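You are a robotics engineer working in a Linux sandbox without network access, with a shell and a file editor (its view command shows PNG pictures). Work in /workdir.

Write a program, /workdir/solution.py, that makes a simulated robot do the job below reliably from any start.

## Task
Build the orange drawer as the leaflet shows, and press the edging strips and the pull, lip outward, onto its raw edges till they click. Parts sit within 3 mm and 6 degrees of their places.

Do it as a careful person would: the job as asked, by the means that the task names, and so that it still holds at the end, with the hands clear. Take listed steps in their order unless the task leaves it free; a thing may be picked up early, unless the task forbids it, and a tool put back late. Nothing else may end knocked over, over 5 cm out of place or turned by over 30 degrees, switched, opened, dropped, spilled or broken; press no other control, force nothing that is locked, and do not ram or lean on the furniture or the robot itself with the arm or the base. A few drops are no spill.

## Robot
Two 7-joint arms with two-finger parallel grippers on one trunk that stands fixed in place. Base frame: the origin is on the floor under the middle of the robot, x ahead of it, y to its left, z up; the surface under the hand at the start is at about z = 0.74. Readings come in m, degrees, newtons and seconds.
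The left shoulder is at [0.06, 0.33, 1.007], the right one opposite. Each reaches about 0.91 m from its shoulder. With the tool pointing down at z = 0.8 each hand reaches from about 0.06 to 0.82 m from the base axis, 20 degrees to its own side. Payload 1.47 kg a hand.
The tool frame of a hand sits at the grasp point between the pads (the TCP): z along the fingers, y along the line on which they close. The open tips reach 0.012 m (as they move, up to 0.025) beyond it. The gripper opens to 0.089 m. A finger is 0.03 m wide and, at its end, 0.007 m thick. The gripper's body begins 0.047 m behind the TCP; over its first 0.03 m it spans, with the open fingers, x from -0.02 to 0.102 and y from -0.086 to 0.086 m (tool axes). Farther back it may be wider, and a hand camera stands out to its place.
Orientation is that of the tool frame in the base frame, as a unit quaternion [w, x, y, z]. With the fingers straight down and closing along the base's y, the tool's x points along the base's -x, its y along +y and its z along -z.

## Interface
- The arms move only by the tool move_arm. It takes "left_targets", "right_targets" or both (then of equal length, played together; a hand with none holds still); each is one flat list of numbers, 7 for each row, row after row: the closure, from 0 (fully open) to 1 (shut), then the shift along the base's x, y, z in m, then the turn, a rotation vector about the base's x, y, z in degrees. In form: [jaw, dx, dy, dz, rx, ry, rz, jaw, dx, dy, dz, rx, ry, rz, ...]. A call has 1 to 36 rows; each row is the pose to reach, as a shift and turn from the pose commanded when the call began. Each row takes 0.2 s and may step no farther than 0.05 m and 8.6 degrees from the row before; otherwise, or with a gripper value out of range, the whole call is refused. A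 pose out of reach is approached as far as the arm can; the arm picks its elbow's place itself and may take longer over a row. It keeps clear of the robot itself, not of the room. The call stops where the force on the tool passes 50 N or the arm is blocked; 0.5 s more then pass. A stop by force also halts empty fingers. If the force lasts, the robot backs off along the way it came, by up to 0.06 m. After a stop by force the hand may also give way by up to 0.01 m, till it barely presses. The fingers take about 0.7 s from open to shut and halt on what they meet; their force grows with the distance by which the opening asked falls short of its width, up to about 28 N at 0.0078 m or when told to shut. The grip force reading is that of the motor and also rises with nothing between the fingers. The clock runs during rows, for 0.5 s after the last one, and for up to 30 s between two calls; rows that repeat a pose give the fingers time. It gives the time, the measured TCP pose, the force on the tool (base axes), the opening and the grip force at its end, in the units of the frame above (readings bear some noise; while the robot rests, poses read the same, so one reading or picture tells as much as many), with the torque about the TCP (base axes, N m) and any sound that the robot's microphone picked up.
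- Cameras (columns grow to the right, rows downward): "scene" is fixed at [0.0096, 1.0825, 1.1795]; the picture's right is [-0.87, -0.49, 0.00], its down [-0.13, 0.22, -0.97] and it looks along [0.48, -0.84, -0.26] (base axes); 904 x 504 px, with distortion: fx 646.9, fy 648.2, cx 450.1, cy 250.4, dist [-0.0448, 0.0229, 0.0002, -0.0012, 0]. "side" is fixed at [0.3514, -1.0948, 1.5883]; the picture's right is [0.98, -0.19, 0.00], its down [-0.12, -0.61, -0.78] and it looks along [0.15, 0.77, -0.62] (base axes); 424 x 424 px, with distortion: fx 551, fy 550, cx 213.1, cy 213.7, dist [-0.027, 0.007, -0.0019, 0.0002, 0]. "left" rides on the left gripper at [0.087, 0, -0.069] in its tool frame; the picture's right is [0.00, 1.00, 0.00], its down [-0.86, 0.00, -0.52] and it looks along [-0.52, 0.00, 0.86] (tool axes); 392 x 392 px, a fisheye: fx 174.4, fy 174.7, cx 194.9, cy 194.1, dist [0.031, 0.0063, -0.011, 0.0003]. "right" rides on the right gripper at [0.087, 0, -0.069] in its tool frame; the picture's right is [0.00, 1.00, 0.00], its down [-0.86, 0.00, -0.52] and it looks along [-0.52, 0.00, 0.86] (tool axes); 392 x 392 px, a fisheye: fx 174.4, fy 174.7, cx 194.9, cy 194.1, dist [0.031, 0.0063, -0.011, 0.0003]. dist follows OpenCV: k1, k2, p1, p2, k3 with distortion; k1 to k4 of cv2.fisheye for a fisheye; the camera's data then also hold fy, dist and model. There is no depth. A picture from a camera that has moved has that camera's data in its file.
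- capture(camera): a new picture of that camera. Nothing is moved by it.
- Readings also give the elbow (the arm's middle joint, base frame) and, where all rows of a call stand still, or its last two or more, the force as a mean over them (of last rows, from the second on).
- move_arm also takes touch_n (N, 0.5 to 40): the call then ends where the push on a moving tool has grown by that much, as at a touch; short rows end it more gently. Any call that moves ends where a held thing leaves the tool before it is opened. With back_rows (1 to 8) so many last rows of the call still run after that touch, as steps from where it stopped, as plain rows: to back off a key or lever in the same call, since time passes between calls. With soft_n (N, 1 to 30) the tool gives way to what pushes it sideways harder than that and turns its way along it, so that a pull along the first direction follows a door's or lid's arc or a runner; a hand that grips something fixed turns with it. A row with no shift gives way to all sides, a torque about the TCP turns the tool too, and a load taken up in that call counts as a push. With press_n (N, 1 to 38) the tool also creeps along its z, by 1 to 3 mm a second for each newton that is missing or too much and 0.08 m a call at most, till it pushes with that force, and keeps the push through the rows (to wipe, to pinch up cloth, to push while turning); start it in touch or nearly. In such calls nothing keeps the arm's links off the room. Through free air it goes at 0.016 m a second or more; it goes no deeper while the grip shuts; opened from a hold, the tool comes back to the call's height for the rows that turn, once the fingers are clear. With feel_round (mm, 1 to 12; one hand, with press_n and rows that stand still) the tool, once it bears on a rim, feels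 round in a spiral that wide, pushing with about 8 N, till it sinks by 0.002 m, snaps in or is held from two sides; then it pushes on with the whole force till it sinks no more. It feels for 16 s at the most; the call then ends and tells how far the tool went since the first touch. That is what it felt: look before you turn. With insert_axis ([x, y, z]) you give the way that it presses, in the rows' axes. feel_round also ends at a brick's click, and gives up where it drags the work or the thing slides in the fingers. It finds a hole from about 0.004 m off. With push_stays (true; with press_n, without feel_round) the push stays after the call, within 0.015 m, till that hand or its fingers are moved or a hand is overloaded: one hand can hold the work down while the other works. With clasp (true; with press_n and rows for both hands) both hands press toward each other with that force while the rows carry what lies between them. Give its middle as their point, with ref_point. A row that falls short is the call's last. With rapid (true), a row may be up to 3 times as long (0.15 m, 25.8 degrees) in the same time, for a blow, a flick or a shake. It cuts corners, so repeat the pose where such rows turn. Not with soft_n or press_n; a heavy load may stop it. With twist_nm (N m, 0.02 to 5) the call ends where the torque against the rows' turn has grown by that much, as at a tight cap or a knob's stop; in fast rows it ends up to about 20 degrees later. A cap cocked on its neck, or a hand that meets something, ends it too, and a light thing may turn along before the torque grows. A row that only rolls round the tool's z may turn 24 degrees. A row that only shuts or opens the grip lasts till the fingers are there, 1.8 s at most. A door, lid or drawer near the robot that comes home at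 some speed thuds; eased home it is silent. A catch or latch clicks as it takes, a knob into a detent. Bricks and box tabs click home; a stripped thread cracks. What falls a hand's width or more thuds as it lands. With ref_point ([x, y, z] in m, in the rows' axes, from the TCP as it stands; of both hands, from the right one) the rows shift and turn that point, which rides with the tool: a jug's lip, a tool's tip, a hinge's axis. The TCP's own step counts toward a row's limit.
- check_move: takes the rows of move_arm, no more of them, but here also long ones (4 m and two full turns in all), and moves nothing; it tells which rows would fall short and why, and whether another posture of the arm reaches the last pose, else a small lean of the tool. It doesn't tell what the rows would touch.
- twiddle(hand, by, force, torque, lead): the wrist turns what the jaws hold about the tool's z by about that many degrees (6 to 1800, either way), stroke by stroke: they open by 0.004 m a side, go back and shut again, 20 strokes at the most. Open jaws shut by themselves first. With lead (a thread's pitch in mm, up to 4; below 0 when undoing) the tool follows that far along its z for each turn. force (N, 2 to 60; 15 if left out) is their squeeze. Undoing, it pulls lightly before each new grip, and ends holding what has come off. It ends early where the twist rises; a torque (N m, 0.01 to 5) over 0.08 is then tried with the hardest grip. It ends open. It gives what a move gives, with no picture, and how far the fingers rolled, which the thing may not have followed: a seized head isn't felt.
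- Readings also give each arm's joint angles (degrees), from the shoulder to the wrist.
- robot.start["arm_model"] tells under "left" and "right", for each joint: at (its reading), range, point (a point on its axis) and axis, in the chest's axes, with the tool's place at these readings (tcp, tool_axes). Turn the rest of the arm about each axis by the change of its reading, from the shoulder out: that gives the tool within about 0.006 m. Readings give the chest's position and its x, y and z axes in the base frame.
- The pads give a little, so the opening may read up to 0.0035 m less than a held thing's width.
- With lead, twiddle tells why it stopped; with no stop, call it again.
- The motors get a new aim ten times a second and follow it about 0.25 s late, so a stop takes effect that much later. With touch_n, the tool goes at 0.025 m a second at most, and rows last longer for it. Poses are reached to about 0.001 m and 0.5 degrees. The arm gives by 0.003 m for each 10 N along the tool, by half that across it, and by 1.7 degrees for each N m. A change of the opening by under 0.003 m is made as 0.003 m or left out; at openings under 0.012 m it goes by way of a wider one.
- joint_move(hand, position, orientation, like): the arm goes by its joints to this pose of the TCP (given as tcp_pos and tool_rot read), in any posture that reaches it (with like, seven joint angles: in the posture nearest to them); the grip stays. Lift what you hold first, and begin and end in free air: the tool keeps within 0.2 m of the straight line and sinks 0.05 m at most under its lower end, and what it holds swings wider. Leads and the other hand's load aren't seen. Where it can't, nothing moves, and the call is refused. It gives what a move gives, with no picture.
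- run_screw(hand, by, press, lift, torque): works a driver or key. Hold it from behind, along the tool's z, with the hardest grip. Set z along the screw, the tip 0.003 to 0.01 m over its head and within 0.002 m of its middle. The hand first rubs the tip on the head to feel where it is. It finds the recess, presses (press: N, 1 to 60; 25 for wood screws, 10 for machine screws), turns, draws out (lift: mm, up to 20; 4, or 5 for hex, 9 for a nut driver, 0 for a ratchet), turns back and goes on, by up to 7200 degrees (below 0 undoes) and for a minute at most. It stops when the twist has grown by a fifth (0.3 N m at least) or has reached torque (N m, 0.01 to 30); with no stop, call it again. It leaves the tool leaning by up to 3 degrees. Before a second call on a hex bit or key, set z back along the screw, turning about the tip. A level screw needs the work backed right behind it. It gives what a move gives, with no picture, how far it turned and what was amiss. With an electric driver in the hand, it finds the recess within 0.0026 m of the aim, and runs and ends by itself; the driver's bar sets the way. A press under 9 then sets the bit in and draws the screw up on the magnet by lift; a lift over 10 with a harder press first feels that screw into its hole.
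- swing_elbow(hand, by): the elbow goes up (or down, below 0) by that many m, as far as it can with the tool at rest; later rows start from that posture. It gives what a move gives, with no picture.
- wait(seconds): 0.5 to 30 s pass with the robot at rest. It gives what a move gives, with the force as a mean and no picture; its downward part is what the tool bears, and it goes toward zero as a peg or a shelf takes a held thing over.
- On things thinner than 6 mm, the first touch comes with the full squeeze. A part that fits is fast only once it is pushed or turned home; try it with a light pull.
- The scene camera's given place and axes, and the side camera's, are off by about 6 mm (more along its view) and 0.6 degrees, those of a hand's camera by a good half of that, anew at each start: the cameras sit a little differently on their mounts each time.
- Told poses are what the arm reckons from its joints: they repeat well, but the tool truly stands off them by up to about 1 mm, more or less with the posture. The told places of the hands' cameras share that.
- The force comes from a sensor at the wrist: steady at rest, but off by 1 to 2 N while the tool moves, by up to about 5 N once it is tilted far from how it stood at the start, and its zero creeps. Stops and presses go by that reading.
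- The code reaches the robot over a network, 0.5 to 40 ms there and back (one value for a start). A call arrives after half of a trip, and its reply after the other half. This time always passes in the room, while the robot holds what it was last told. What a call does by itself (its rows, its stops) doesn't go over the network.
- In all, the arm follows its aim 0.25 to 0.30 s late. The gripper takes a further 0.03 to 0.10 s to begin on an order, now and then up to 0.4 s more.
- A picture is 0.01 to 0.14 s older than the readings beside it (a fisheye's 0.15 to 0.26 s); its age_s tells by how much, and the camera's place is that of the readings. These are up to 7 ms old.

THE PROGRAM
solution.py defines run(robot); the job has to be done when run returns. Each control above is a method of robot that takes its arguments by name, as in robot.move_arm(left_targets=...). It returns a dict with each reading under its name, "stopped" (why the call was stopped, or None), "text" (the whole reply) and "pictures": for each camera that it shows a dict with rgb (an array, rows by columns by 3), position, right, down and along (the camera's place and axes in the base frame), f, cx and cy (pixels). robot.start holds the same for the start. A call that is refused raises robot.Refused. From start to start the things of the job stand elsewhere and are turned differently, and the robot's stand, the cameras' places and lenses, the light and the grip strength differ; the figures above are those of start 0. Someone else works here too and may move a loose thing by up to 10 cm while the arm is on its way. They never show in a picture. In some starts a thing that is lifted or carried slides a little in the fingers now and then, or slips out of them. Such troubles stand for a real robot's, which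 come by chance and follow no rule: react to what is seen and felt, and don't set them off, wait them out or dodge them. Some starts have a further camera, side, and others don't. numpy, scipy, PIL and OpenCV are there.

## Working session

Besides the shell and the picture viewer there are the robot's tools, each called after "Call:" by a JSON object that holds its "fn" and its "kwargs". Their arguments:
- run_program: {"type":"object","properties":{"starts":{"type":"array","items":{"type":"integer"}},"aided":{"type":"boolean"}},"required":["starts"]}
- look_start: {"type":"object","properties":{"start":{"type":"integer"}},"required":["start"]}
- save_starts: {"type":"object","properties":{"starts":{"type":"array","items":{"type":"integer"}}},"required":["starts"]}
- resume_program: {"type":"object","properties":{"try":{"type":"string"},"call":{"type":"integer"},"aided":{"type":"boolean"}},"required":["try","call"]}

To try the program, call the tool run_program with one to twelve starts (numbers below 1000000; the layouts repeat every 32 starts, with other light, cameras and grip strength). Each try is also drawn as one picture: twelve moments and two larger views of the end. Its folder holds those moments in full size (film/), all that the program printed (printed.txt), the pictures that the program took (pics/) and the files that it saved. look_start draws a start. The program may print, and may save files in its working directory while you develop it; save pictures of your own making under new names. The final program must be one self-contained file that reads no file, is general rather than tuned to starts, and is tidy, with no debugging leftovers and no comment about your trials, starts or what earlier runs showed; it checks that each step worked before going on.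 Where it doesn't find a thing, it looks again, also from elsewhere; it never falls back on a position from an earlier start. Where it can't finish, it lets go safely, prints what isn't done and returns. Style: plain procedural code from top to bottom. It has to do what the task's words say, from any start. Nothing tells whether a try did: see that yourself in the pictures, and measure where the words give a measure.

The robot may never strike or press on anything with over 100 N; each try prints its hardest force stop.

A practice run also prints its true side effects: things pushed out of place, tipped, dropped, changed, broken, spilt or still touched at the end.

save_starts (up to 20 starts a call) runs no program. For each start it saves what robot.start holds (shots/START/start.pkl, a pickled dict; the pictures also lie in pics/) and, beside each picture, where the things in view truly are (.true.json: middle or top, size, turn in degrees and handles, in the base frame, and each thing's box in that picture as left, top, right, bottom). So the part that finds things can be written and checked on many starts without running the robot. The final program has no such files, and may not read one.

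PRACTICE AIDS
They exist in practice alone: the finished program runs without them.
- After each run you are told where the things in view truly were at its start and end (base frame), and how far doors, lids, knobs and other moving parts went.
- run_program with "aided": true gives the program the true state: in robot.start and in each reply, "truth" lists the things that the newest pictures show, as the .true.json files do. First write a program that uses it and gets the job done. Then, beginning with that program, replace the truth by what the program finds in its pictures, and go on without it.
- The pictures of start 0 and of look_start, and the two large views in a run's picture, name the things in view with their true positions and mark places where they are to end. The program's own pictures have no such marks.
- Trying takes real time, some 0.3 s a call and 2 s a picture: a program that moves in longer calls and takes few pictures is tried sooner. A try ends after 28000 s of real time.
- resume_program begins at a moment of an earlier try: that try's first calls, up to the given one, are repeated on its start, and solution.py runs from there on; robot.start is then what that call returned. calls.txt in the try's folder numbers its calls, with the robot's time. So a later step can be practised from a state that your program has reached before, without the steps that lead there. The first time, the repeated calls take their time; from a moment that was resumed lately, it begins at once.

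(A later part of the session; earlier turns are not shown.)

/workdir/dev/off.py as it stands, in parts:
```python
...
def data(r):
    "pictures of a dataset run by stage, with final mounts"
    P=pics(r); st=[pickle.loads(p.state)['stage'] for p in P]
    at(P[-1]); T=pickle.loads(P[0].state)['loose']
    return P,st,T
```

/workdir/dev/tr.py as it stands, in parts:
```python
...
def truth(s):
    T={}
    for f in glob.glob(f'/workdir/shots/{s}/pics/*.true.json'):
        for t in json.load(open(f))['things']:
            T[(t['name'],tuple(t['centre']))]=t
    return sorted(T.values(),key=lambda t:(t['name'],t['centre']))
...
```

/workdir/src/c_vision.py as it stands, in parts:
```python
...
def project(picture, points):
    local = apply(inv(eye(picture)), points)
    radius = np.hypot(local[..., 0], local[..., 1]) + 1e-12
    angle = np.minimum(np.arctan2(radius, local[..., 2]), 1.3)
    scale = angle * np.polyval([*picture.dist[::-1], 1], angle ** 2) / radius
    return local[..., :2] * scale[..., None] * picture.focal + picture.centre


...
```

```bash
cd /workdir && cat src/d_search.py src/z_dev.py dev/t3.py
```

```text
# ---------------------------------------------------------------- finding parts

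GRID = 0.002
WORK_AREA = np.array([[0.1, -0.62], [1.02, 0.7]])
TOP_LOOK = {'bottom': 'pale', 'pull': 'pale', 'long strip': 'red', 'short strip': 'red'}
FACE_LOOK = {'back': 'pale', 'side': 'pale', 'front': 'red'}


def likeness(colour, look):
    """How much colours look like raw wood, like the red parts, like the pale ones or like the table."""
    brightness = np.maximum(colour[..., 0], 0) + 10
    warm, green = colour[..., 1] / brightness, colour[..., 2] / brightness
    if look == 'wood':
        return np.log(brightness) + 2 * green + np.clip(warm, 0, 0.27) * 1.6
    if look == 'red':
        return np.minimum(0.3 * warm - 5 * green, 0.7)
    if look == 'pale':
        return np.log(brightness) - 2 * np.clip(abs(warm), 0.03, 0.25)
    return (warm < -0.09).astype(np.float32)


def colours(picture, points):
    pixels = project(picture, points).astype(np.float32)
    samples = cv2.remap(picture.image, pixels.reshape(1, -1, 2), None, cv2.INTER_LINEAR)
    return samples.reshape(*pixels.shape[:-1], 3)


def top_view(pictures, look, height, area):
    """A map of the likeness in a level plane, in which only what lies in that plane is sharp."""
    size = np.ceil((area[1] - area[0]) / GRID / 4).astype(int)
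    x, y = (area[0, a] + (np.arange(size[a]) * 4 + 1.5) * GRID for a in range(2))
    points = np.stack([*np.meshgrid(x, y), np.full(size[::-1], height)], axis=-1)
    total, weights = 0, 1e-9
    for picture in pictures:
        weight = visible(picture, points, []) / np.linalg.norm(points - eye(picture)[:3, 3], axis=-1) ** 4
        coarse = np.dstack([project(picture, points), weight]).astype(np.float32)
        fine = cv2.resize(coarse, None, fx=4, fy=4)
        total += fine[..., 2] * cv2.remap(likeness(picture.image, look), fine[..., 0], fine[..., 1], cv2.INTER_LINEAR)
        weights += fine[..., 2]
    usual = np.median((total / weights)[weights >= np.mean(weights)])
    return (total + 4 * usual) / (weights + 4)


def rectangles(view, area, length, width, count):
    """The places (contrast, x, y, yaw) where a rectangle stands out most from all that borders on it."""
    def mean(image, along, across):
        return cv2.blur(image, (int(along / GRID / 2) * 2 + 1, int(across / GRID / 2) * 2 + 1))

    def either(image, distance, axis, choose):
        return choose(*(np.roll(image, way * round(distance / GRID), axis) for way in (-1, 1)))

    found, middle, usual = [], np.array(view.shape[::-1]) / 2, float(np.median(view))
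    for yaw in range(0, 180, 3):
        turn = flat(0, 0, 0, yaw)[:2, :2]
        half = abs(turn.T) @ middle
        back = np.c_[turn, middle - turn @ half]
        turned = cv2.warpAffine(view, back, (2 * half).astype(int), flags=cv2.WARP_INVERSE_MAP | cv2.INTER_LINEAR,
                                borderValue=usual)
        stripe, patch = mean(turned, length, 0.004), mean(turned, 0.012, width - 0.003)
        inner = cv2.erode(mean(patch, 0.03, 0), np.ones((1, int((length - 0.04) / GRID) | 1)))
        flanks = inner - either(stripe, width / 2 + 0.005, 0, np.maximum)
        ends = np.minimum(inner, either(patch, length / 2 - 0.008, 1, np.minimum))
        ends -= either(patch, length / 2 + 0.008, 1, np.maximum)
        contrast = 0.8 * np.minimum(flanks, ends) + 0.1 * (flanks + ends)
        for _ in range(count):
            _, best, _, (column, row) = cv2.minMaxLoc(contrast)
            found.append((best, *(area[0] + back @ [column, row, 1] * GRID), yaw))
            contrast[max(0, row - 8):row + 9, max(0, column - 30):column + 31] = -9
    return found


def sightings(pictures, kind, area, fallen, count):
    """Rough poses at which the pictures may show such a part, the likeliest first."""
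    length, width, height = SIZE[kind]
    postures = [(0, TOP_LOOK.get(kind, 'wood'), width, height, rest)
                for rest in ((0,) if kind == 'bottom' else (-0.002, 0.012) if kind in STRIPS else (0, 0.006))]
    if fallen and kind in WALLS + DIVIDERS:
        postures += [(90, FACE_LOOK.get(kind, 'wood'), height, width, rest) for rest in (0, 0.02)]
    found = []
    for roll, look, across, tall, rest in postures:
        view = top_view(pictures, look, TABLE + rest + tall, area)
        for contrast, x, y, yaw in rectangles(view, area, length, across, count):
            pose = flat(x, y, TABLE + rest + tall / 2, yaw) @ frame(turn=(roll, 0, 0)) @ frame((0, 0, height / 2))
            found.append(SimpleNamespace(kind=kind, pose=pose, contrast=contrast))
    best = []
    for part in sorted(found, key=lambda part: -part.contrast):
        if len(best) < count and all(np.linalg.norm((part.pose - other.pose)[:2, 3]) > 0.022 for other in best):
            best.append(part)
    return best


def nearest(pictures, pose, count):
    """The pictures that show a place from closest by."""
    points = apply(pose, [(x, 0, 0) for x in (-0.06, 0, 0.06)])
    showing = [picture for picture in pictures if visible(picture, points, []).sum() > 1]
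    return sorted(showing, key=lambda picture: np.linalg.norm((eye(picture) - pose)[:3, 3]))[:count] or pictures[:1]


def centred(kind, pose):
    """Axes in the middle of a part, x along it and z upright."""
    return level(pose @ frame((0, 0, -SIZE[kind][2] / 2)))


def refine(pictures, part, blockers):
    """Lay a sighted part's edges on those in the pictures, and note how well they agree."""
    pictures = nearest(pictures, part.pose, 5)
    spread = (2, 1.5, 3, 0.3, 1.5, 1)
    seen = fit(pictures, alone(part.kind), part.pose, spread, (6, 3, 2), blockers, centred(part.kind, part.pose))
    part.pose, part.score, part.ends = seen.pose, seen.score, seen.ends
import pickle, time, builtins
np.set_printoptions(precision=2, suppress=True, linewidth=200)
DEV = SimpleNamespace(pics=[], truth=[], calls=0, out=[], t0=time.time())
NAME = {'drawer bottom':'bottom','edge pull strip':'pull','long divider':'long divider','short divider':'short divider','long drawer back':'back','long edging strip':'long strip','short edging strip':'short strip','orange drawer front':'front','slotted drawer side':'side'}
def log(*a):
    with open('log.txt', 'a') as f: builtins.print(f'[{DEV.calls} p{len(DEV.pics)-1}]', *[round(float(x),2) if isinstance(x,(float,np.floating)) else x for x in a], file=f)
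def log_call(hand, options):
    r = cell.reading
    extra = [l for l in r['text'].split('\n') if not l.startswith(('left_', 'right_', 'time_s', 'chest', 'left joints', 'right joints'))]
    if extra or options or r['stopped']:
        log('    call', hand, options, np.array(r[hand+'_tcp_pos'])*1000, r[hand+'_force'], r[hand+'_torque'], r[hand+'_grip_width']*1000, ' | '.join(extra).replace('the force on the tool changed by as much as was asked','TOUCH').replace("; the commanded pose now lies on the row's line, as far along as the tool got",''))
def log_picture(p, data):
    d = dict(vars(p)); del d['image']; d.update(call=DEV.calls, joints=cell.reading[p.hand+'_joint angles'], truth=DEV.truth, mount=cell.mount[p.hand].copy(), state=pickle.dumps({k: v for k, v in vars(cell).items() if k not in ('robot', 'reading', 'views', 'free')}))
    DEV.pics.append(d)
def spy(robot):
    def wrapped(name):
        def call(**kw):
            DEV.calls += 1
            r = getattr(robot, name)(**kw)
            DEV.truth = r.get('truth') or DEV.truth
            return r
        return call
    DEV.truth = robot.start.get('truth', [])
    return SimpleNamespace(start=robot.start, Refused=robot.Refused, **{n: wrapped(n) for n in ('move_arm', 'capture', 'check_move', 'joint_move', 'wait', 'swing_elbow')})
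def from_truth(tr):
    out = []
    for t in tr:
        k = NAME.get(t['name'])
        if not k: continue
        b = np.array(SOLIDS[k]); c = (b[:,0].min(0)+b[:,1].max(0))/2
        T = flat(*t['centre'], t['yaw']) @ frame(-c)
        if k == 'bottom': T[2,3] = .756
        out.append(SimpleNamespace(kind=k, pose=T, tilt=t['tilt']))
    return out
def log_truth(kind, pose):
    c = [p for p in from_truth(DEV.truth) if p.kind == kind]
    if c:
        p = min(c, key=lambda p: np.linalg.norm(p.pose[:3,3]-pose[:3,3])); log('  truth', kind, offset(level(pose), p.pose)[[0,1,2,5]], 'tilt', p.tilt)
real_run = run
def run(robot):
    try:
        real_run(spy(robot))
    finally:
        log('real time', time.time()-DEV.t0, 'cpu', time.process_time())
        pickle.dump(DEV.pics, open('pics.pkl', 'wb'))
        if hasattr(cell, 'free'): np.save('free.npy', cell.free)
def colours(picture, points):
    pixels = project(picture, points).astype(np.float32)
    return cv2.remap(picture.image, pixels.reshape(1, -1, 2), None, cv2.INTER_LINEAR).reshape(*pixels.shape[:-1], 3)

def notches(picture, pose):
    pts = np.array([[[(x + dx + e, y, 0) for e in (-1, 0, 1) for y in (-6.7, -5.3)] for dx in (-7, 0, 7)] for x in (-23.3, 23.3)]) / 1000
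    c = colours(picture, apply(pose, pts)).mean(2)
    return np.linalg.norm(c[:, 1] - (c[:, 0] + c[:, 2]) / 2, axis=1).mean()

def grip_of(kind, flip):
    depth = .025 if kind in WALLS else .016 if kind in DIVIDERS else .0065
    return frame((0, -.0066*(kind=='pull'), TIP-depth)) @ flat(0,0,0,180*flip) @ frame((max(0, SIZE[kind][0]/2 - .106),0,0)) @ DOWN

def pick(hand, part, place):
    kind = part.kind
    park(OTHER[hand])
    cell.jaw[hand] = SIZE[kind][1] + .016 + .014*(kind=='pull')
    others = [b for q in cell.loose if q is not part for b in solids_of(alone(q.kind), q.pose)]
    for i in range(4):
        opts = [(f, place @ flat(0,0,0,t)) for f in (0,1) for t in ((0,) if kind in ONE_WAY else (0,180))]
        f, pl = min(opts, key=lambda o: sum(wrist_turn(hand, T @ grip_of(kind, o[0]))**2 for T in (part.pose, cell.drawer @ o[1])))
        g = grip_of(kind, f)
        travel(hand, raised(part.pose @ g, .04))
        p = snap(hand)
        s = fit([p], alone(kind), part.pose, (2,2,.7,.3,.2,1), (12,3,2), others)
        log('pick', kind, s.score, s.ends, s.change)
        c = [q for q in from_truth(DEV.truth) if q.kind == kind]
        q = min(c, key=lambda q: np.linalg.norm(q.pose[:3,3]-part.pose[:3,3]))
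        if np.linalg.norm(q.pose[:3,3]-part.pose[:3,3]) > .016: log('MOVED', offset(part.pose, q.pose), q.tilt); part.pose = q.pose; continue
        if kind == 'side':
            a, b = notches(p, s.pose), notches(p, s.pose @ HALF_TURN); log(' notches', a, b)
            if b > a: part.pose = s.pose @ HALF_TURN; continue
        break
    goal = level(s.pose) @ g
    move(hand, raised(goal, .028)); move(hand, goal, .005, touch_n=6)
    set_jaw(hand, 0)
    part.grip = inv(tool(hand)) @ s.pose
    log(' gripped', opening(hand)*1000, force(hand), cell.reading[hand+'_gripper_force'], offset(inv(g), part.grip))
    cell.held[hand] = part; cell.loose = [q for q in cell.loose if q is not part]
    move(hand, raised(goal, .025), .01)
    return pl

def measure(hand):
    part = cell.held[hand]
    p = snap(hand)
    s = fit([p], alone(part.kind), p.tool @ part.grip, (2,.7,1,.1,1,.4), (12,3,2), axes=p.tool)
    part.grip = inv(p.tool) @ s.pose
    d = fit([p], cell.built, cell.drawer, (1.5,1.5,.7,.05,.05,.5), (8,3,2), solids_of(alone(part.kind), s.pose))
    cell.drawer = level(d.pose)
    log(' part', s.score, s.ends, s.change, 'drawer', d.score, d.change)
    t = [q for q in from_truth(DEV.truth) if q.kind == 'bottom']
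    if t and np.linalg.norm(t[0].pose[:2,3]-cell.drawer[:2,3]) > .006: log('DRAWER MOVED', offset(cell.drawer, t[0].pose)); cell.drawer = t[0].pose; return None
    return s.score

def insert(hand, place, how):
    part = cell.held[hand]; kind = part.kind
    entry = {'long divider': .05, 'short divider': .038}.get(kind, .011 if kind in WALLS else .007)
    away = (0,-.002,0) if kind in ('side', 'front') else (0,0,0)
    top = .062 if kind not in STRIPS else .022
    seat = lambda: cell.drawer @ place @ inv(part.grip)
    gap = lambda: (tool(hand)[2,3]-seat()[2,3])*1000
    for i in range(3):
        travel(hand, raised(seat(), top))
        if opening(hand) < .003: log('DROPPED'); snap(hand); cell.held[hand] = None; move(hand, raised(tool(hand), .05)); snap(hand); log_truth(kind, tool(hand)); return False
        if measure(hand) is not None and abs(offset(raised(seat(), top), tool(hand))[:3]).max() < 8: break
    if kind in WALLS:
        T = cell.drawer @ frame(away) @ place @ inv(part.grip)
        move(hand, raised(T, top)); move(hand, raised(T, entry+.005), .005, touch_n=5)
        measure(hand); top = entry+.003
    move(hand, raised(seat(), top-.002))
    goal = entry - (.005 if kind != 'short divider' else .024)
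    for n in range(6):
        ok = move(hand, raised(cell.aim[hand], goal - gap()/1000), .002, touch_n=3)
        log(' entry', ok, gap(), entry*1000, offset(cell.drawer @ place, tool(hand) @ part.grip @ frame((0,0,-SIZE[kind][2]))), cell.reading[hand+'_torque'])
        if ok or gap() < goal*1000+3: break
        if how:
            follow(hand, [cell.aim[hand]]*3, press_n=8, feel_round=2, insert_axis=[0,0,-1])
        else:
            a = 1 + n*.3; A = cell.aim[hand]; ax = level(A @ part.grip)
            follow(hand, [nudge(ax, np.array([x,y,0,0,0,r*.4])*a) @ A for x,y,r in ((0,0,0),(0,0,0),(0,1,0),(0,0,1),(.7,-1,0),(.7,0,-1),(0,1,0),(-.7,0,1),(-.7,-1,0),(0,0,-1),(0,0,0))], press_n=4, insert_axis=[0,0,-1])
        log(' felt', how, gap(), offset(cell.drawer @ place, tool(hand) @ part.grip), force(hand), cell.reading[hand+'_torque'])
        measure(hand)
        if gap() < goal*1000+2: break
    if gap() > 8: move(hand, raised(cell.aim[hand], -gap()/1000+.003), .004, touch_n=12)
    log(' slid', gap())
    move(hand, raised(cell.aim[hand], -gap()/1000-.012), .002, touch_n=28 if kind not in DIVIDERS else 12)
    log(' pushed', gap(), cell.clicks)
    move(hand, raised(cell.aim[hand], tool(hand)[2,3]-cell.aim[hand][2,3]))
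    measure(hand); log(' after', gap())
    cell.held[hand] = None
    set_jaw(hand, opening(hand)+.012)
    move(hand, raised(cell.aim[hand], .04), .015)
    p = snap(hand); log_truth(kind, cell.drawer @ place)
    if kind in STRIPS:
        cell.jaw[hand] = 0
        for x in (0, -.35, .35):
            T = cell.aim[hand].copy(); T[:3,3] = apply(cell.drawer @ place, (x*SIZE[kind][0], 0, TIP))
            move(hand, raised(T, .012)); move(hand, raised(T, -.012), .002, touch_n=28)
            log(' pressed', x, (tool(hand)[2,3]-T[2,3])*1000, cell.clicks); move(hand, raised(T, .012))
        move(hand, raised(seat(), .04)); p = snap(hand); log_truth(kind, cell.drawer @ place)
    d = fit([p], cell.built, cell.drawer, (1,1,.5,.05,.05,.4), (6,3,2), solids_of([(kind, place)], cell.drawer))
    s = fit([p], alone(kind), d.pose @ place, (1,1,2,.3,1,.5), (6,3,2), solids_of(cell.built, d.pose))
    log(' placed', d.score, d.change, s.score, s.change)
    cell.drawer = level(d.pose)
    cell.built.append((kind, place))
    return s.score > .45 or kind in STRIPS

def run(robot):
    vars(cell).update(robot=robot, reading=robot.start, clicks=0, jaw={h: OPEN for h in HANDS}, held={h: None for h in HANDS}, mount={h: np.eye(4) for h in HANDS}, built=alone('bottom'))
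    cell.aim = {h: tool(h) for h in HANDS}
    T = from_truth(DEV.truth)
    cell.drawer = [p for p in T if p.kind == 'bottom'][0].pose; cell.loose = [p for p in T if p.kind != 'bottom']
    cell.turning_x = max(.4, cell.drawer[0,3]-.03)
    calibrate('right'); calibrate('left')
    how = int(abs(robot.start['left_tcp_pos'][0])*1e4) % 2
    for kind, places in STEPS:
        for place in places:
            part = [p for p in cell.loose if p.kind == kind][0]
            hand = 'left' if kind in WALLS or kind == 'pull' else 'right'
            how = 1 - how
            if not insert(hand, pick(hand, part, place), how): return
    park('left')
```

```bash
cd /workdir && cat dev/off.py dev/t4.py dev/s1.py dev/s2.py dev/tr.py dev/lay.py; ls runs v
```

```text
"offline access to the program's layers and to the pictures of a run"
import glob,pickle,os,sys,time
from vw import sheet
for f in sorted(glob.glob('/workdir/src/[a-y]_*.py')): exec(compile(open(f).read(),f,'exec'))
if 'run' not in globals(): run=None
exec(open('/workdir/src/z_dev.py').read())
log=lambda *a: print(*[round(float(x),2) if isinstance(x,(float,np.floating)) else x for x in a])
def rundir(r):
    g=sorted(glob.glob(f'/workdir/runs/{r}*')); return g[-1]
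def pics(r):
    out=[];dr=rundir(r)
    files=sorted([f for f in glob.glob(dr+'/pics/*.png') if not os.path.basename(f).startswith('000_')],key=lambda f:int(os.path.basename(f).split('_')[0]))
    for d,f in zip(pickle.load(open(dr+'/pics.pkl','rb')),files):
        p=SimpleNamespace(**d); p.file=f
        p.rgb=np.ascontiguousarray(cv2.imread(f)[:,:,::-1])
        p.image=p.rgb.astype(np.float32)@np.array([[0.33, 1, -0.5], [0.34, 0, 1], [0.33, -1, -0.5]], np.float32);out.append(p)
    return out
def at(p): vars(cell).update(pickle.loads(p.state)); DEV.truth=p.truth; return p
def draw(p,items,k=2,blockers=()):
    im=cv2.resize(p.rgb,None,fx=k,fy=k,interpolation=cv2.INTER_CUBIC)
    for n,(model,T) in enumerate(items):
        m,h,_=edges_in_view(p,model,T,[b for j,(M,U) in enumerate(items) if j!=n for b in solids_of(M,U)])
        for a,b in zip(project(p,m-h*.35),project(p,m+h*.35)):
            cv2.line(im,tuple(np.int32(((a+.5)*k-.5)*16)),tuple(np.int32(((b+.5)*k-.5)*16)),[(0,255,0),(255,0,255),(0,255,255)][n%3],1,cv2.LINE_AA,4)
    return im
def state_items(p):
    it=[(cell.built,cell.drawer)]
    if cell.held[p.hand]: it.append((alone(cell.held[p.hand].kind),p.tool@cell.held[p.hand].grip))
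    return it+[(alone(q.kind),q.pose) for q in cell.loose]
def data(r):
    "pictures of a dataset run by stage, with final mounts"
    P=pics(r); st=[pickle.loads(p.state)['stage'] for p in P]
    at(P[-1]); T=pickle.loads(P[0].state)['loose']
    return P,st,T
def run(robot):
    vars(cell).update(robot=robot, reading=robot.start, clicks=0, jaw={h: OPEN for h in HANDS}, held={h: None for h in HANDS}, mount={h: np.eye(4) for h in HANDS}, built=alone('bottom'), turning_x=.5, stage='first')
    cell.aim = {h: tool(h) for h in HANDS}
    T = from_truth(DEV.truth)
    cell.drawer = [p for p in T if p.kind == 'bottom'][0].pose; cell.loose = [p for p in T if p.kind != 'bottom']
    for x, y in ((.42, -.02), (.52, .07), (.6, -.05)):
        look_from('right', viewpoint('right', x, y, .33, 20))
    cell.turning_x = max(.4, cell.drawer[0,3]-.03)
    for hand in ('right', 'left'):
        cell.stage = 'cal'; calibrate(hand); cell.stage = 'survey'
        x, y = cell.drawer[:2,3]
        for dx, dy in ((-.2,.14),(-.05,.14),(.1,.14),(.1,.34),(-.05,.34),(-.2,.34)):
            look_from(hand, viewpoint(hand, max(.3, x+dx), y+dy*SIDE[hand], .27))
    for n, p in enumerate(sorted(cell.loose, key=lambda p: -p.pose[1,3])):
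        if p.kind == 'pull' or p.kind in STRIPS and (p.tilt > 2 or n % 2):
            hand = 'left' if p.pose[1,3] > 0 else 'right'
            cell.stage = ('close', p)
            ahead = bearing(p.pose[:3,3]-SHOULDER[hand]); yaw = bearing(p.pose[:3,0])
            for t in sorted(wrap(yaw - ahead + np.arange(4)*90)):
                t = np.clip(t, -150, 150)
                spot = apply(flat(*p.pose[:3,3], ahead+t), (.1,0,0))
                look_from(hand, viewpoint(hand, *spot[:2], .19, ahead+t, 0))
from off import *
N={'side':2,'long divider':2,'short divider':3,'short strip':2}
for d in sorted(glob.glob('../runs/009*'))[int(sys.argv[1])::2]:
    P,st,T=data(d.split('/')[-1]); V=[p for p,s in zip(P,st) if s=='survey']; t=time.time(); out=''
    for kind in SOLIDS:
        tr=[q.pose for q in T if q.kind==kind] or [cell.drawer]
        if kind=='bottom': m=cell.mount; cell.mount={h:np.eye(4) for h in HANDS}; S=sightings(P[:3],kind,WORK_AREA,0,2); [refine(P[:3],s,[]) for s in S]; cell.mount=m
        else: S=sightings(V,kind,WORK_AREA,False,len(tr)+1); [refine(V,s,[]) for s in S]
        out+=' |'+kind[0]+kind.split()[-1][:2]
        for s in S:
            e=min(np.linalg.norm((s.pose-q)[:2,3]) for q in tr)*1000
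            out+=f' {s.contrast*100:.0f}/{s.score*100:.0f}/{s.ends*100:.0f}'+('' if e<3 else f'({e:.0f})' if e<20 else 'x')
    print(d[-7:],out,round(time.time()-t))
import off
from off import *
def mk(a,b,c):
    def likeness(colour, look):
        brightness = np.maximum(colour[..., 0], 0) + 10
        warm = colour[..., 1] / brightness
        return a*np.log(brightness) - 3*np.clip(abs(warm-b), c, b+.12)
    return likeness
for d in sorted(glob.glob('../runs/009*'))[int(sys.argv[1])::2]:
    P,st,T=data(d.split('/')[-1]); V=[p for p,s in zip(P,st) if s=='survey']; out=''
    for h in HANDS:
        c=np.array([np.median(colours(p,apply(cell.drawer,[(x,y,0) for x in (-.06,0,.06) for y in (-.05,0,.05)])),0) for p,s in zip(P,st) if s=='cal' and p.hand==h])
        c=c[:,1:]/c[:,:1]; out+=f' {c[:,0].mean():.2f}+-{c[:,0].std():.2f}'
        for p in V:
            if p.hand==h: p.image[...,1:]-=p.image[...,:1]*c.mean(0)
    q=[q for q in T if q.kind=='pull'][0]
    for a in ((0,.04,.03),(.2,.04,.03),(.2,.07,.05)):
        off.likeness=mk(*a); out+=' |'
        for s in sightings(V,'pull',WORK_AREA,False,3):
            e=np.linalg.norm((s.pose-q.pose)[:2,3])*1000
            out+=f' {s.contrast*100:.0f}'+(f'({e:.0f})' if e<20 else 'x')
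    print(d[-7:],out)
import json,pickle,glob
def truth(s):
    T={}
    for f in glob.glob(f'/workdir/shots/{s}/pics/*.true.json'):
        for t in json.load(open(f))['things']:
            T[(t['name'],tuple(t['centre']))]=t
    return sorted(T.values(),key=lambda t:(t['name'],t['centre']))
def start(s): return pickle.load(open(f'/workdir/shots/{s}/start.pkl','rb'))
from tr import *
import numpy as np, cv2
col={'drawer bottom':(128,128,128),'edge pull strip':(255,128,0),'long divider':(0,180,200),'short divider':(0,180,200),'long drawer back':(0,0,0),'long edging strip':(0,0,160),'short edging strip':(0,0,160),'orange drawer front':(0,120,255),'slotted drawer side':(0,150,0),'leaflet':(255,0,255)}
ims=[]
for s in range(32):
    im=np.full((260,440,3),255,np.uint8)
    P=lambda x,y:(int(220-y*340),int(260-(x-0.24)*340))
    for t in truth(s):
        c=t['centre'];a=np.radians(t['yaw']);u=np.array([np.cos(a),np.sin(a)]);v=np.array([-u[1],u[0]])
        pts=[P(*(np.array(c[:2])+i*u*t['size'][0]/2+j*v*t['size'][1]/2)) for i,j in((1,1),(1,-1),(-1,-1),(-1,1))]
        cv2.polylines(im,[np.array(pts)],True,col[t['name']],2 if t['tilt'] else 1)
        if t['name']=='drawer bottom': cv2.circle(im,P(*(np.array(c[:2])-v*0.06)),4,(0,120,255),-1)
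    cv2.putText(im,str(s),(5,20),0,0.7,(0,0,0),2); cv2.rectangle(im,(0,0),(439,259),(0,0,0))
    ims.append(im)
cv2.imwrite('../v/a.png',np.vstack([np.hstack(ims[i:i+4]) for i in range(0,32,4)]))
runs:
003_start18
004_start18
005_start18
006_start18
007_start16
007_start18
008_start1
008_start14
008_start15
008_start16
008_start18
008_start2
008_start27
009_start0
009_start12
009_start13
009_start17
009_start23
009_start25
009_start28
009_start4
009_start5
009_start6
009_start7
009_start8

v:
a.png
b.png
```

View /workdir/start0/pics/000_scene.png

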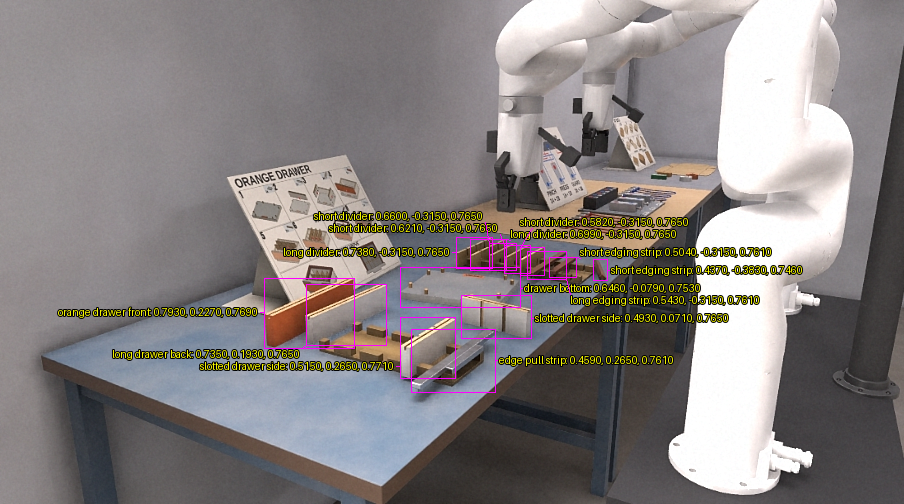

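```bash
cd /workdir/dev && python3 lay.py && python3 -c "
from tr import *
import numpy as np
for s in range(32):
    T=truth(s); o=f'{s}:'
    for t in T:
        c=t['centre']
        if t['name']=='drawer bottom': o+=f' B({c[0]:.2f},{c[1]:.2f},{t[\"yaw\"]:.0f}) dL={np.hypot(c[0]-.06,c[1]-.33):.2f} dR={np.hypot(c[0]-.06,c[1]+.33):.2f}'
        elif t['name']=='leaflet': o+=f' leaf({c[0]:.2f},{c[1]:.2f},{t[\"yaw\"]:.0f})'
        elif t['tilt']>3: o+=f' [{t[\"name\"][:9]} ({c[0]:.2f},{c[1]:.2f},{c[2]:.3f}) y{t[\"yaw\"]:.0f} t{t[\"tilt\"]}]'
    print(o)
print([t for t in truth(0) if t['name']=='leaflet'])
"
```

```text
0: B(0.65,-0.08,9) dL=0.71 dR=0.64 [short edg (0.44,-0.38,0.746) y114 t39]
1: B(0.53,0.10,82) dL=0.52 dR=0.63
2: B(0.50,0.06,-180) dL=0.52 dR=0.58 leaf(0.90,0.10,-86)
3: B(0.65,-0.01,-138) dL=0.68 dR=0.67
4: B(0.53,-0.10,-99) dL=0.64 dR=0.53 [edge pull (0.38,0.07,0.746) y-90 t16]
5: B(0.65,0.07,-44) dL=0.64 dR=0.71 [edge pull (0.52,0.44,0.759) y90 t6] [short edg (0.47,-0.22,0.753) y-177 t180]
6: B(0.60,-0.05,169) dL=0.66 dR=0.61 [edge pull (0.51,0.38,0.760) y-89 t27]
7: B(0.50,0.01,-6) dL=0.54 dR=0.56 [edge pull (0.33,0.26,0.752) y98 t45] leaf(0.82,-0.12,-84) [short edg (0.32,-0.35,0.748) y-95 t90]
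8: B(0.56,0.06,169) dL=0.57 dR=0.63 [short edg (0.45,-0.37,0.748) y118 t90]
9: B(0.57,0.10,29) dL=0.56 dR=0.67 [long edgi (0.38,-0.21,0.748) y94 t90]
10: B(0.70,0.10,-89) dL=0.68 dR=0.78
11: B(0.68,0.00,-82) dL=0.71 dR=0.71
12: B(0.56,0.07,-90) dL=0.56 dR=0.64 [edge pull (0.36,0.35,0.750) y-96 t36]
13: B(0.48,0.12,-167) dL=0.47 dR=0.62 [short edg (0.34,-0.21,0.747) y67 t180]
14: B(0.47,-0.04,-5) dL=0.55 dR=0.51 leaf(0.82,-0.05,-79)
15: B(0.59,0.01,179) dL=0.62 dR=0.63
16: B(0.51,0.06,-9) dL=0.52 dR=0.59 leaf(0.78,0.16,-95)
17: B(0.60,0.06,15) dL=0.60 dR=0.67 [short edg (0.38,-0.24,0.754) y-108 t6]
18: B(0.38,0.10,-52) dL=0.40 dR=0.54 leaf(0.75,0.11,-96)
19: B(0.62,-0.06,-83) dL=0.68 dR=0.62
20: B(0.55,0.11,178) dL=0.54 dR=0.66
21: B(0.62,0.03,99) dL=0.64 dR=0.67 [edge pull (0.38,0.23,0.746) y85 t16] leaf(0.84,0.03,-91)
22: B(0.63,0.11,-79) dL=0.61 dR=0.72
23: B(0.50,0.11,112) dL=0.49 dR=0.62 [short edg (0.37,-0.11,0.748) y-99 t90]
24: B(0.62,-0.02,11) dL=0.66 dR=0.64
25: B(0.51,0.09,170) dL=0.51 dR=0.62 [edge pull (0.38,0.33,0.752) y83 t43]
26: B(0.69,0.11,78) dL=0.67 dR=0.77
27: B(0.56,0.10,-173) dL=0.55 dR=0.66 leaf(0.84,0.12,-87)
28: B(0.62,-0.01,92) dL=0.65 dR=0.65 [edge pull (0.51,0.41,0.757) y-89 t5]
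29: B(0.55,-0.01,152) dL=0.60 dR=0.58 [short edg (0.43,-0.24,0.748) y79 t90]
30: B(0.68,0.00,177) dL=0.70 dR=0.70
31: B(0.67,0.09,-86) dL=0.66 dR=0.74
[]
```

View /workdir/v/a.png

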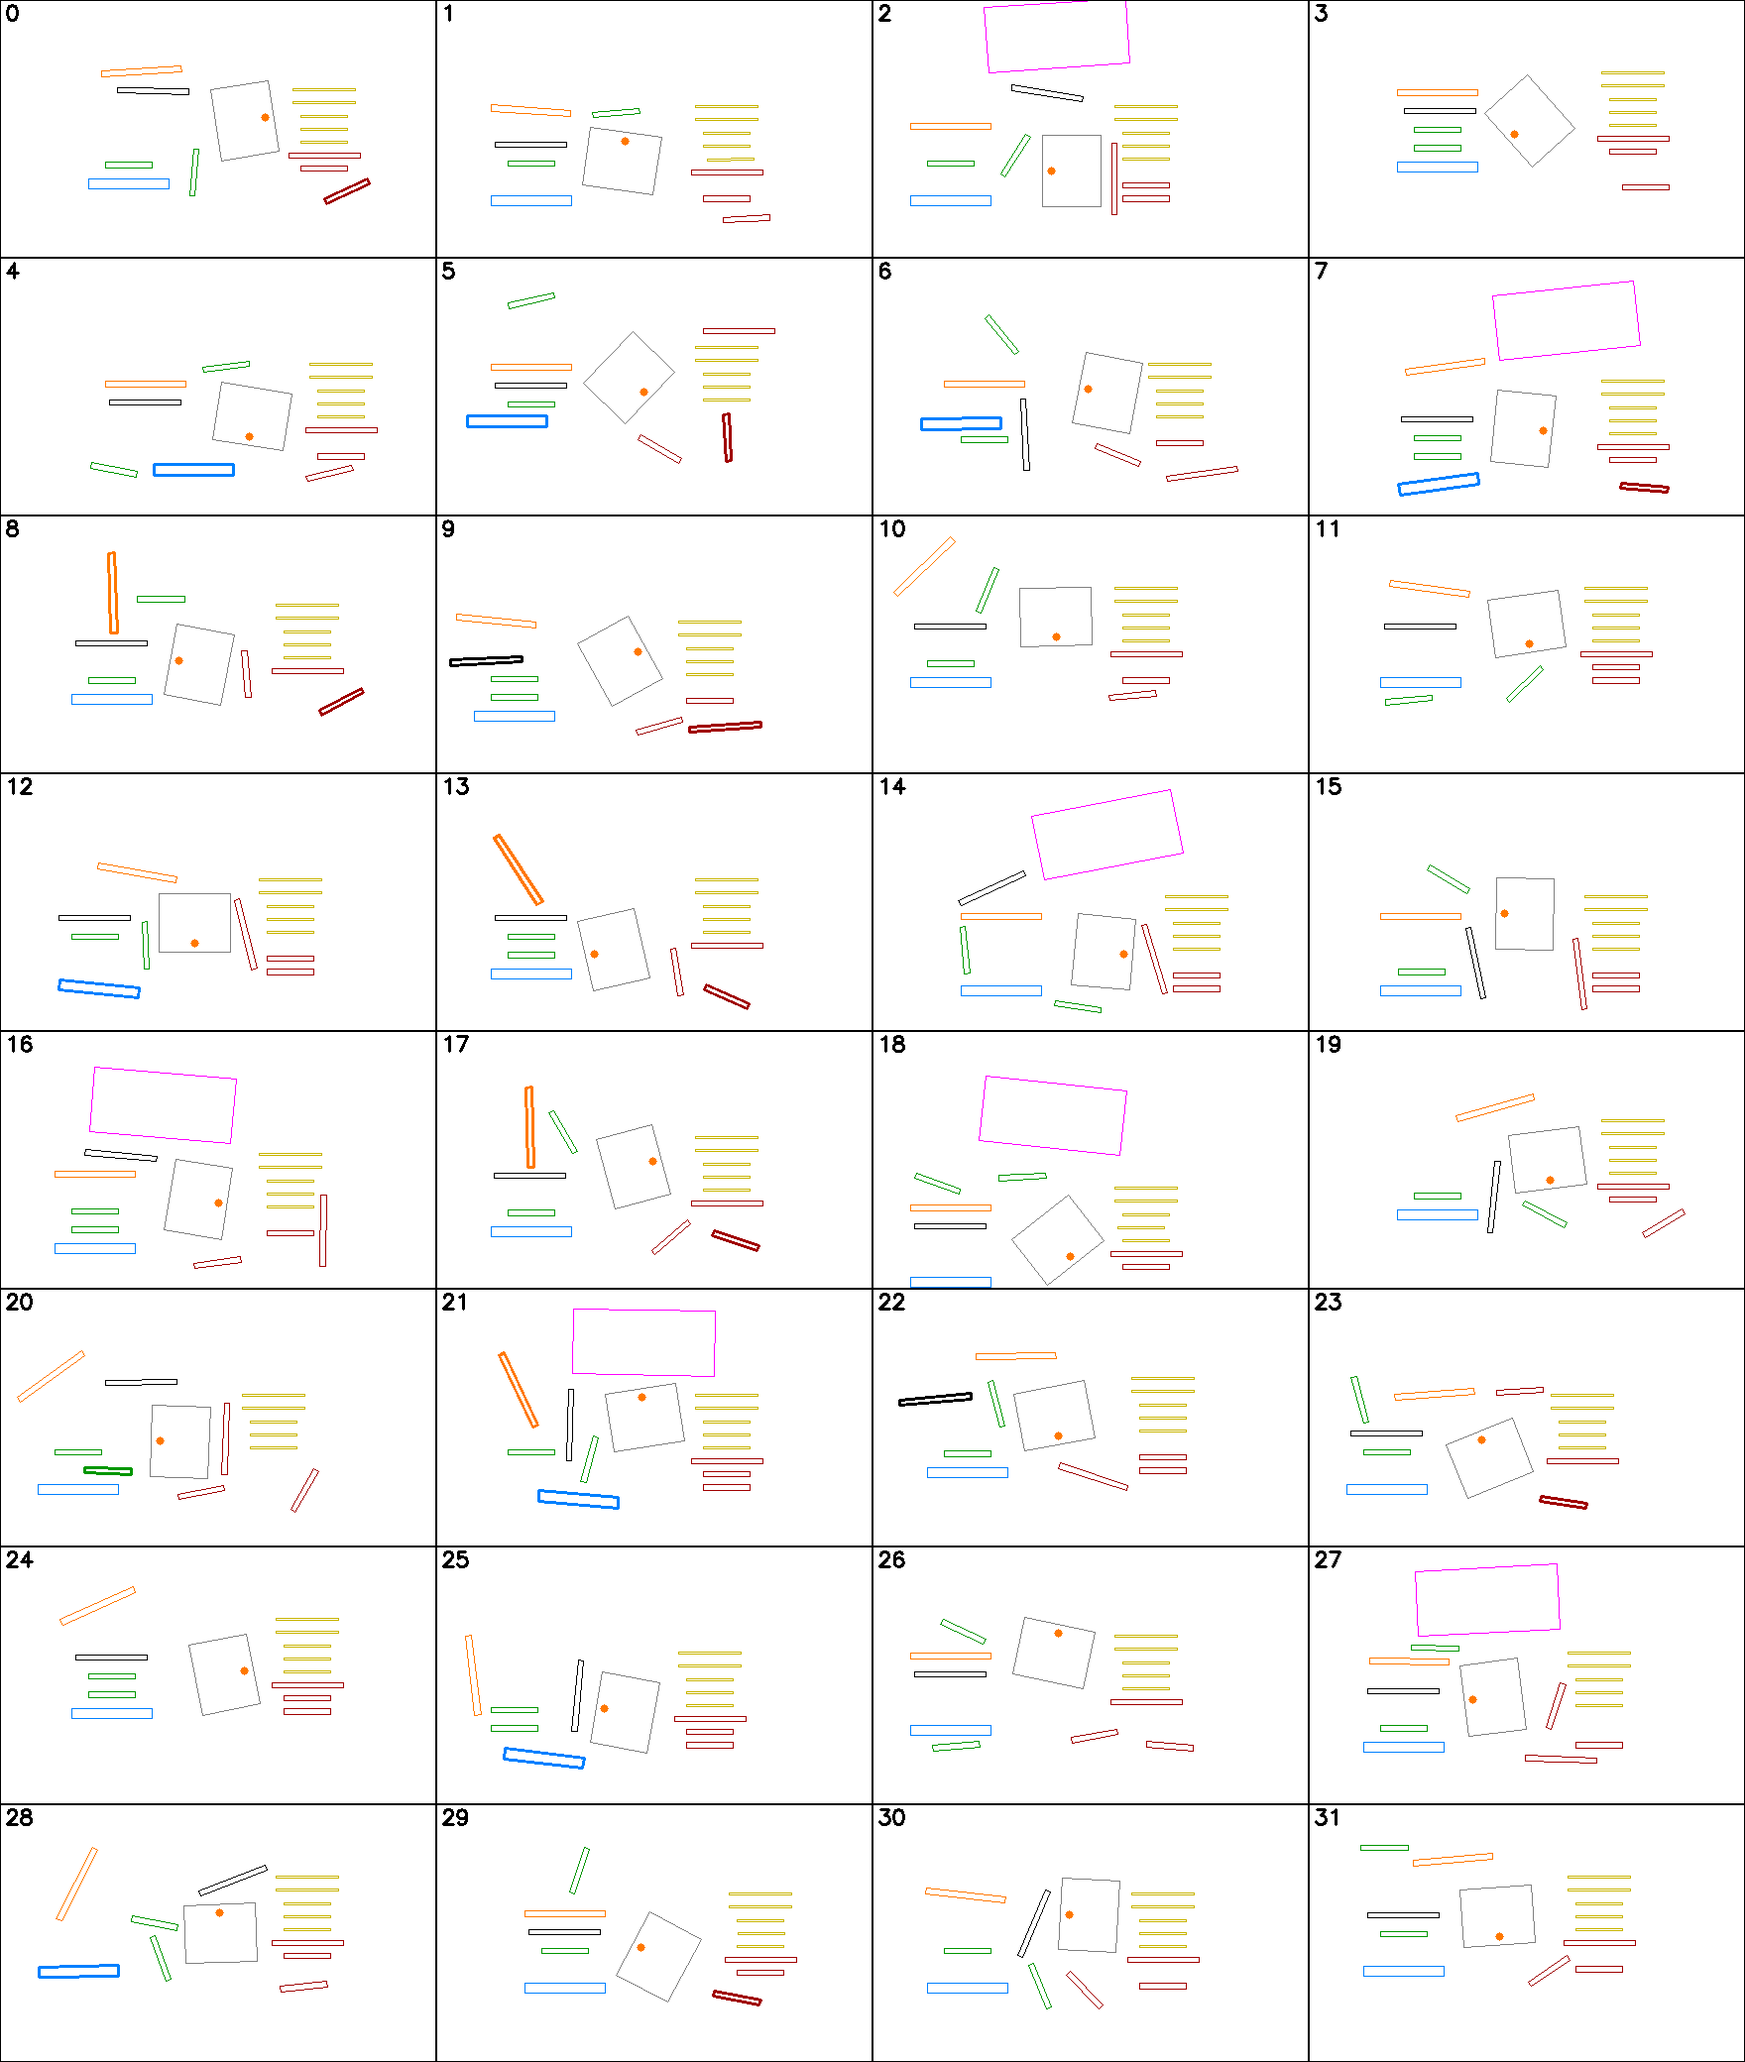

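```bash
cd /workdir/dev && cat vw.py && cat > r1.py <<'E'
from off import *
def crop(p,T,im=None,k=1,r=75):
    c=project(p,T[:3,3]); im=p.rgb if im is None else im
    return cv2.resize(cv2.getRectSubPix(im,(2*r*k,2*r*k),tuple(float(v) for v in c*k)),(330,330),interpolation=cv2.INTER_CUBIC)
def groups(P,st):
    I=[i for i,s in enumerate(st) if isinstance(s,tuple)]
    return [(st[I[j]][1],[P[i] for i in I[j:j+4]]) for j in range(0,len(I),4)]
if __name__=='__main__':
    ims=[]
    for s,want in ((0,39),(7,90),(5,180),(7,45),(6,27),(0,0)):
        P,st,T=data(f'009_start{s}')
        q,V=[g for g in groups(P,st) if g[0].tilt==want][-1]
        ims+=[crop(p,q.pose) for p in V]
    cv2.imwrite('../v/a.png',np.vstack([np.hstack(ims[i:i+4]) for i in range(0,len(ims),4)])[:,:,::-1])
E
python3 r1.py
```

```text
import pickle,cv2,numpy as np
def load(r):
    import glob
    return pickle.load(open(glob.glob(f'/workdir/runs/{r}*/pics.pkl')[0],'rb'))
def sheet(ims,cols=4,k=1,name='a'):
    ims=[cv2.resize(np.ascontiguousarray(i),None,fx=k,fy=k,interpolation=cv2.INTER_CUBIC if k>1 else cv2.INTER_AREA) for i in ims]
    ims=[i if i.ndim==3 else np.dstack([i]*3) for i in ims]
    H=max(i.shape[0] for i in ims);W=max(i.shape[1] for i in ims)
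    ims=[np.pad(i,((0,H-i.shape[0]),(0,W-i.shape[1]),(0,0))) for i in ims]
    while len(ims)%cols: ims.append(ims[0]*0)
    cv2.imwrite(f'/workdir/v/{name}.png',np.vstack([np.hstack(ims[i:i+cols]) for i in range(0,len(ims),cols)])[:,:,::-1])
```

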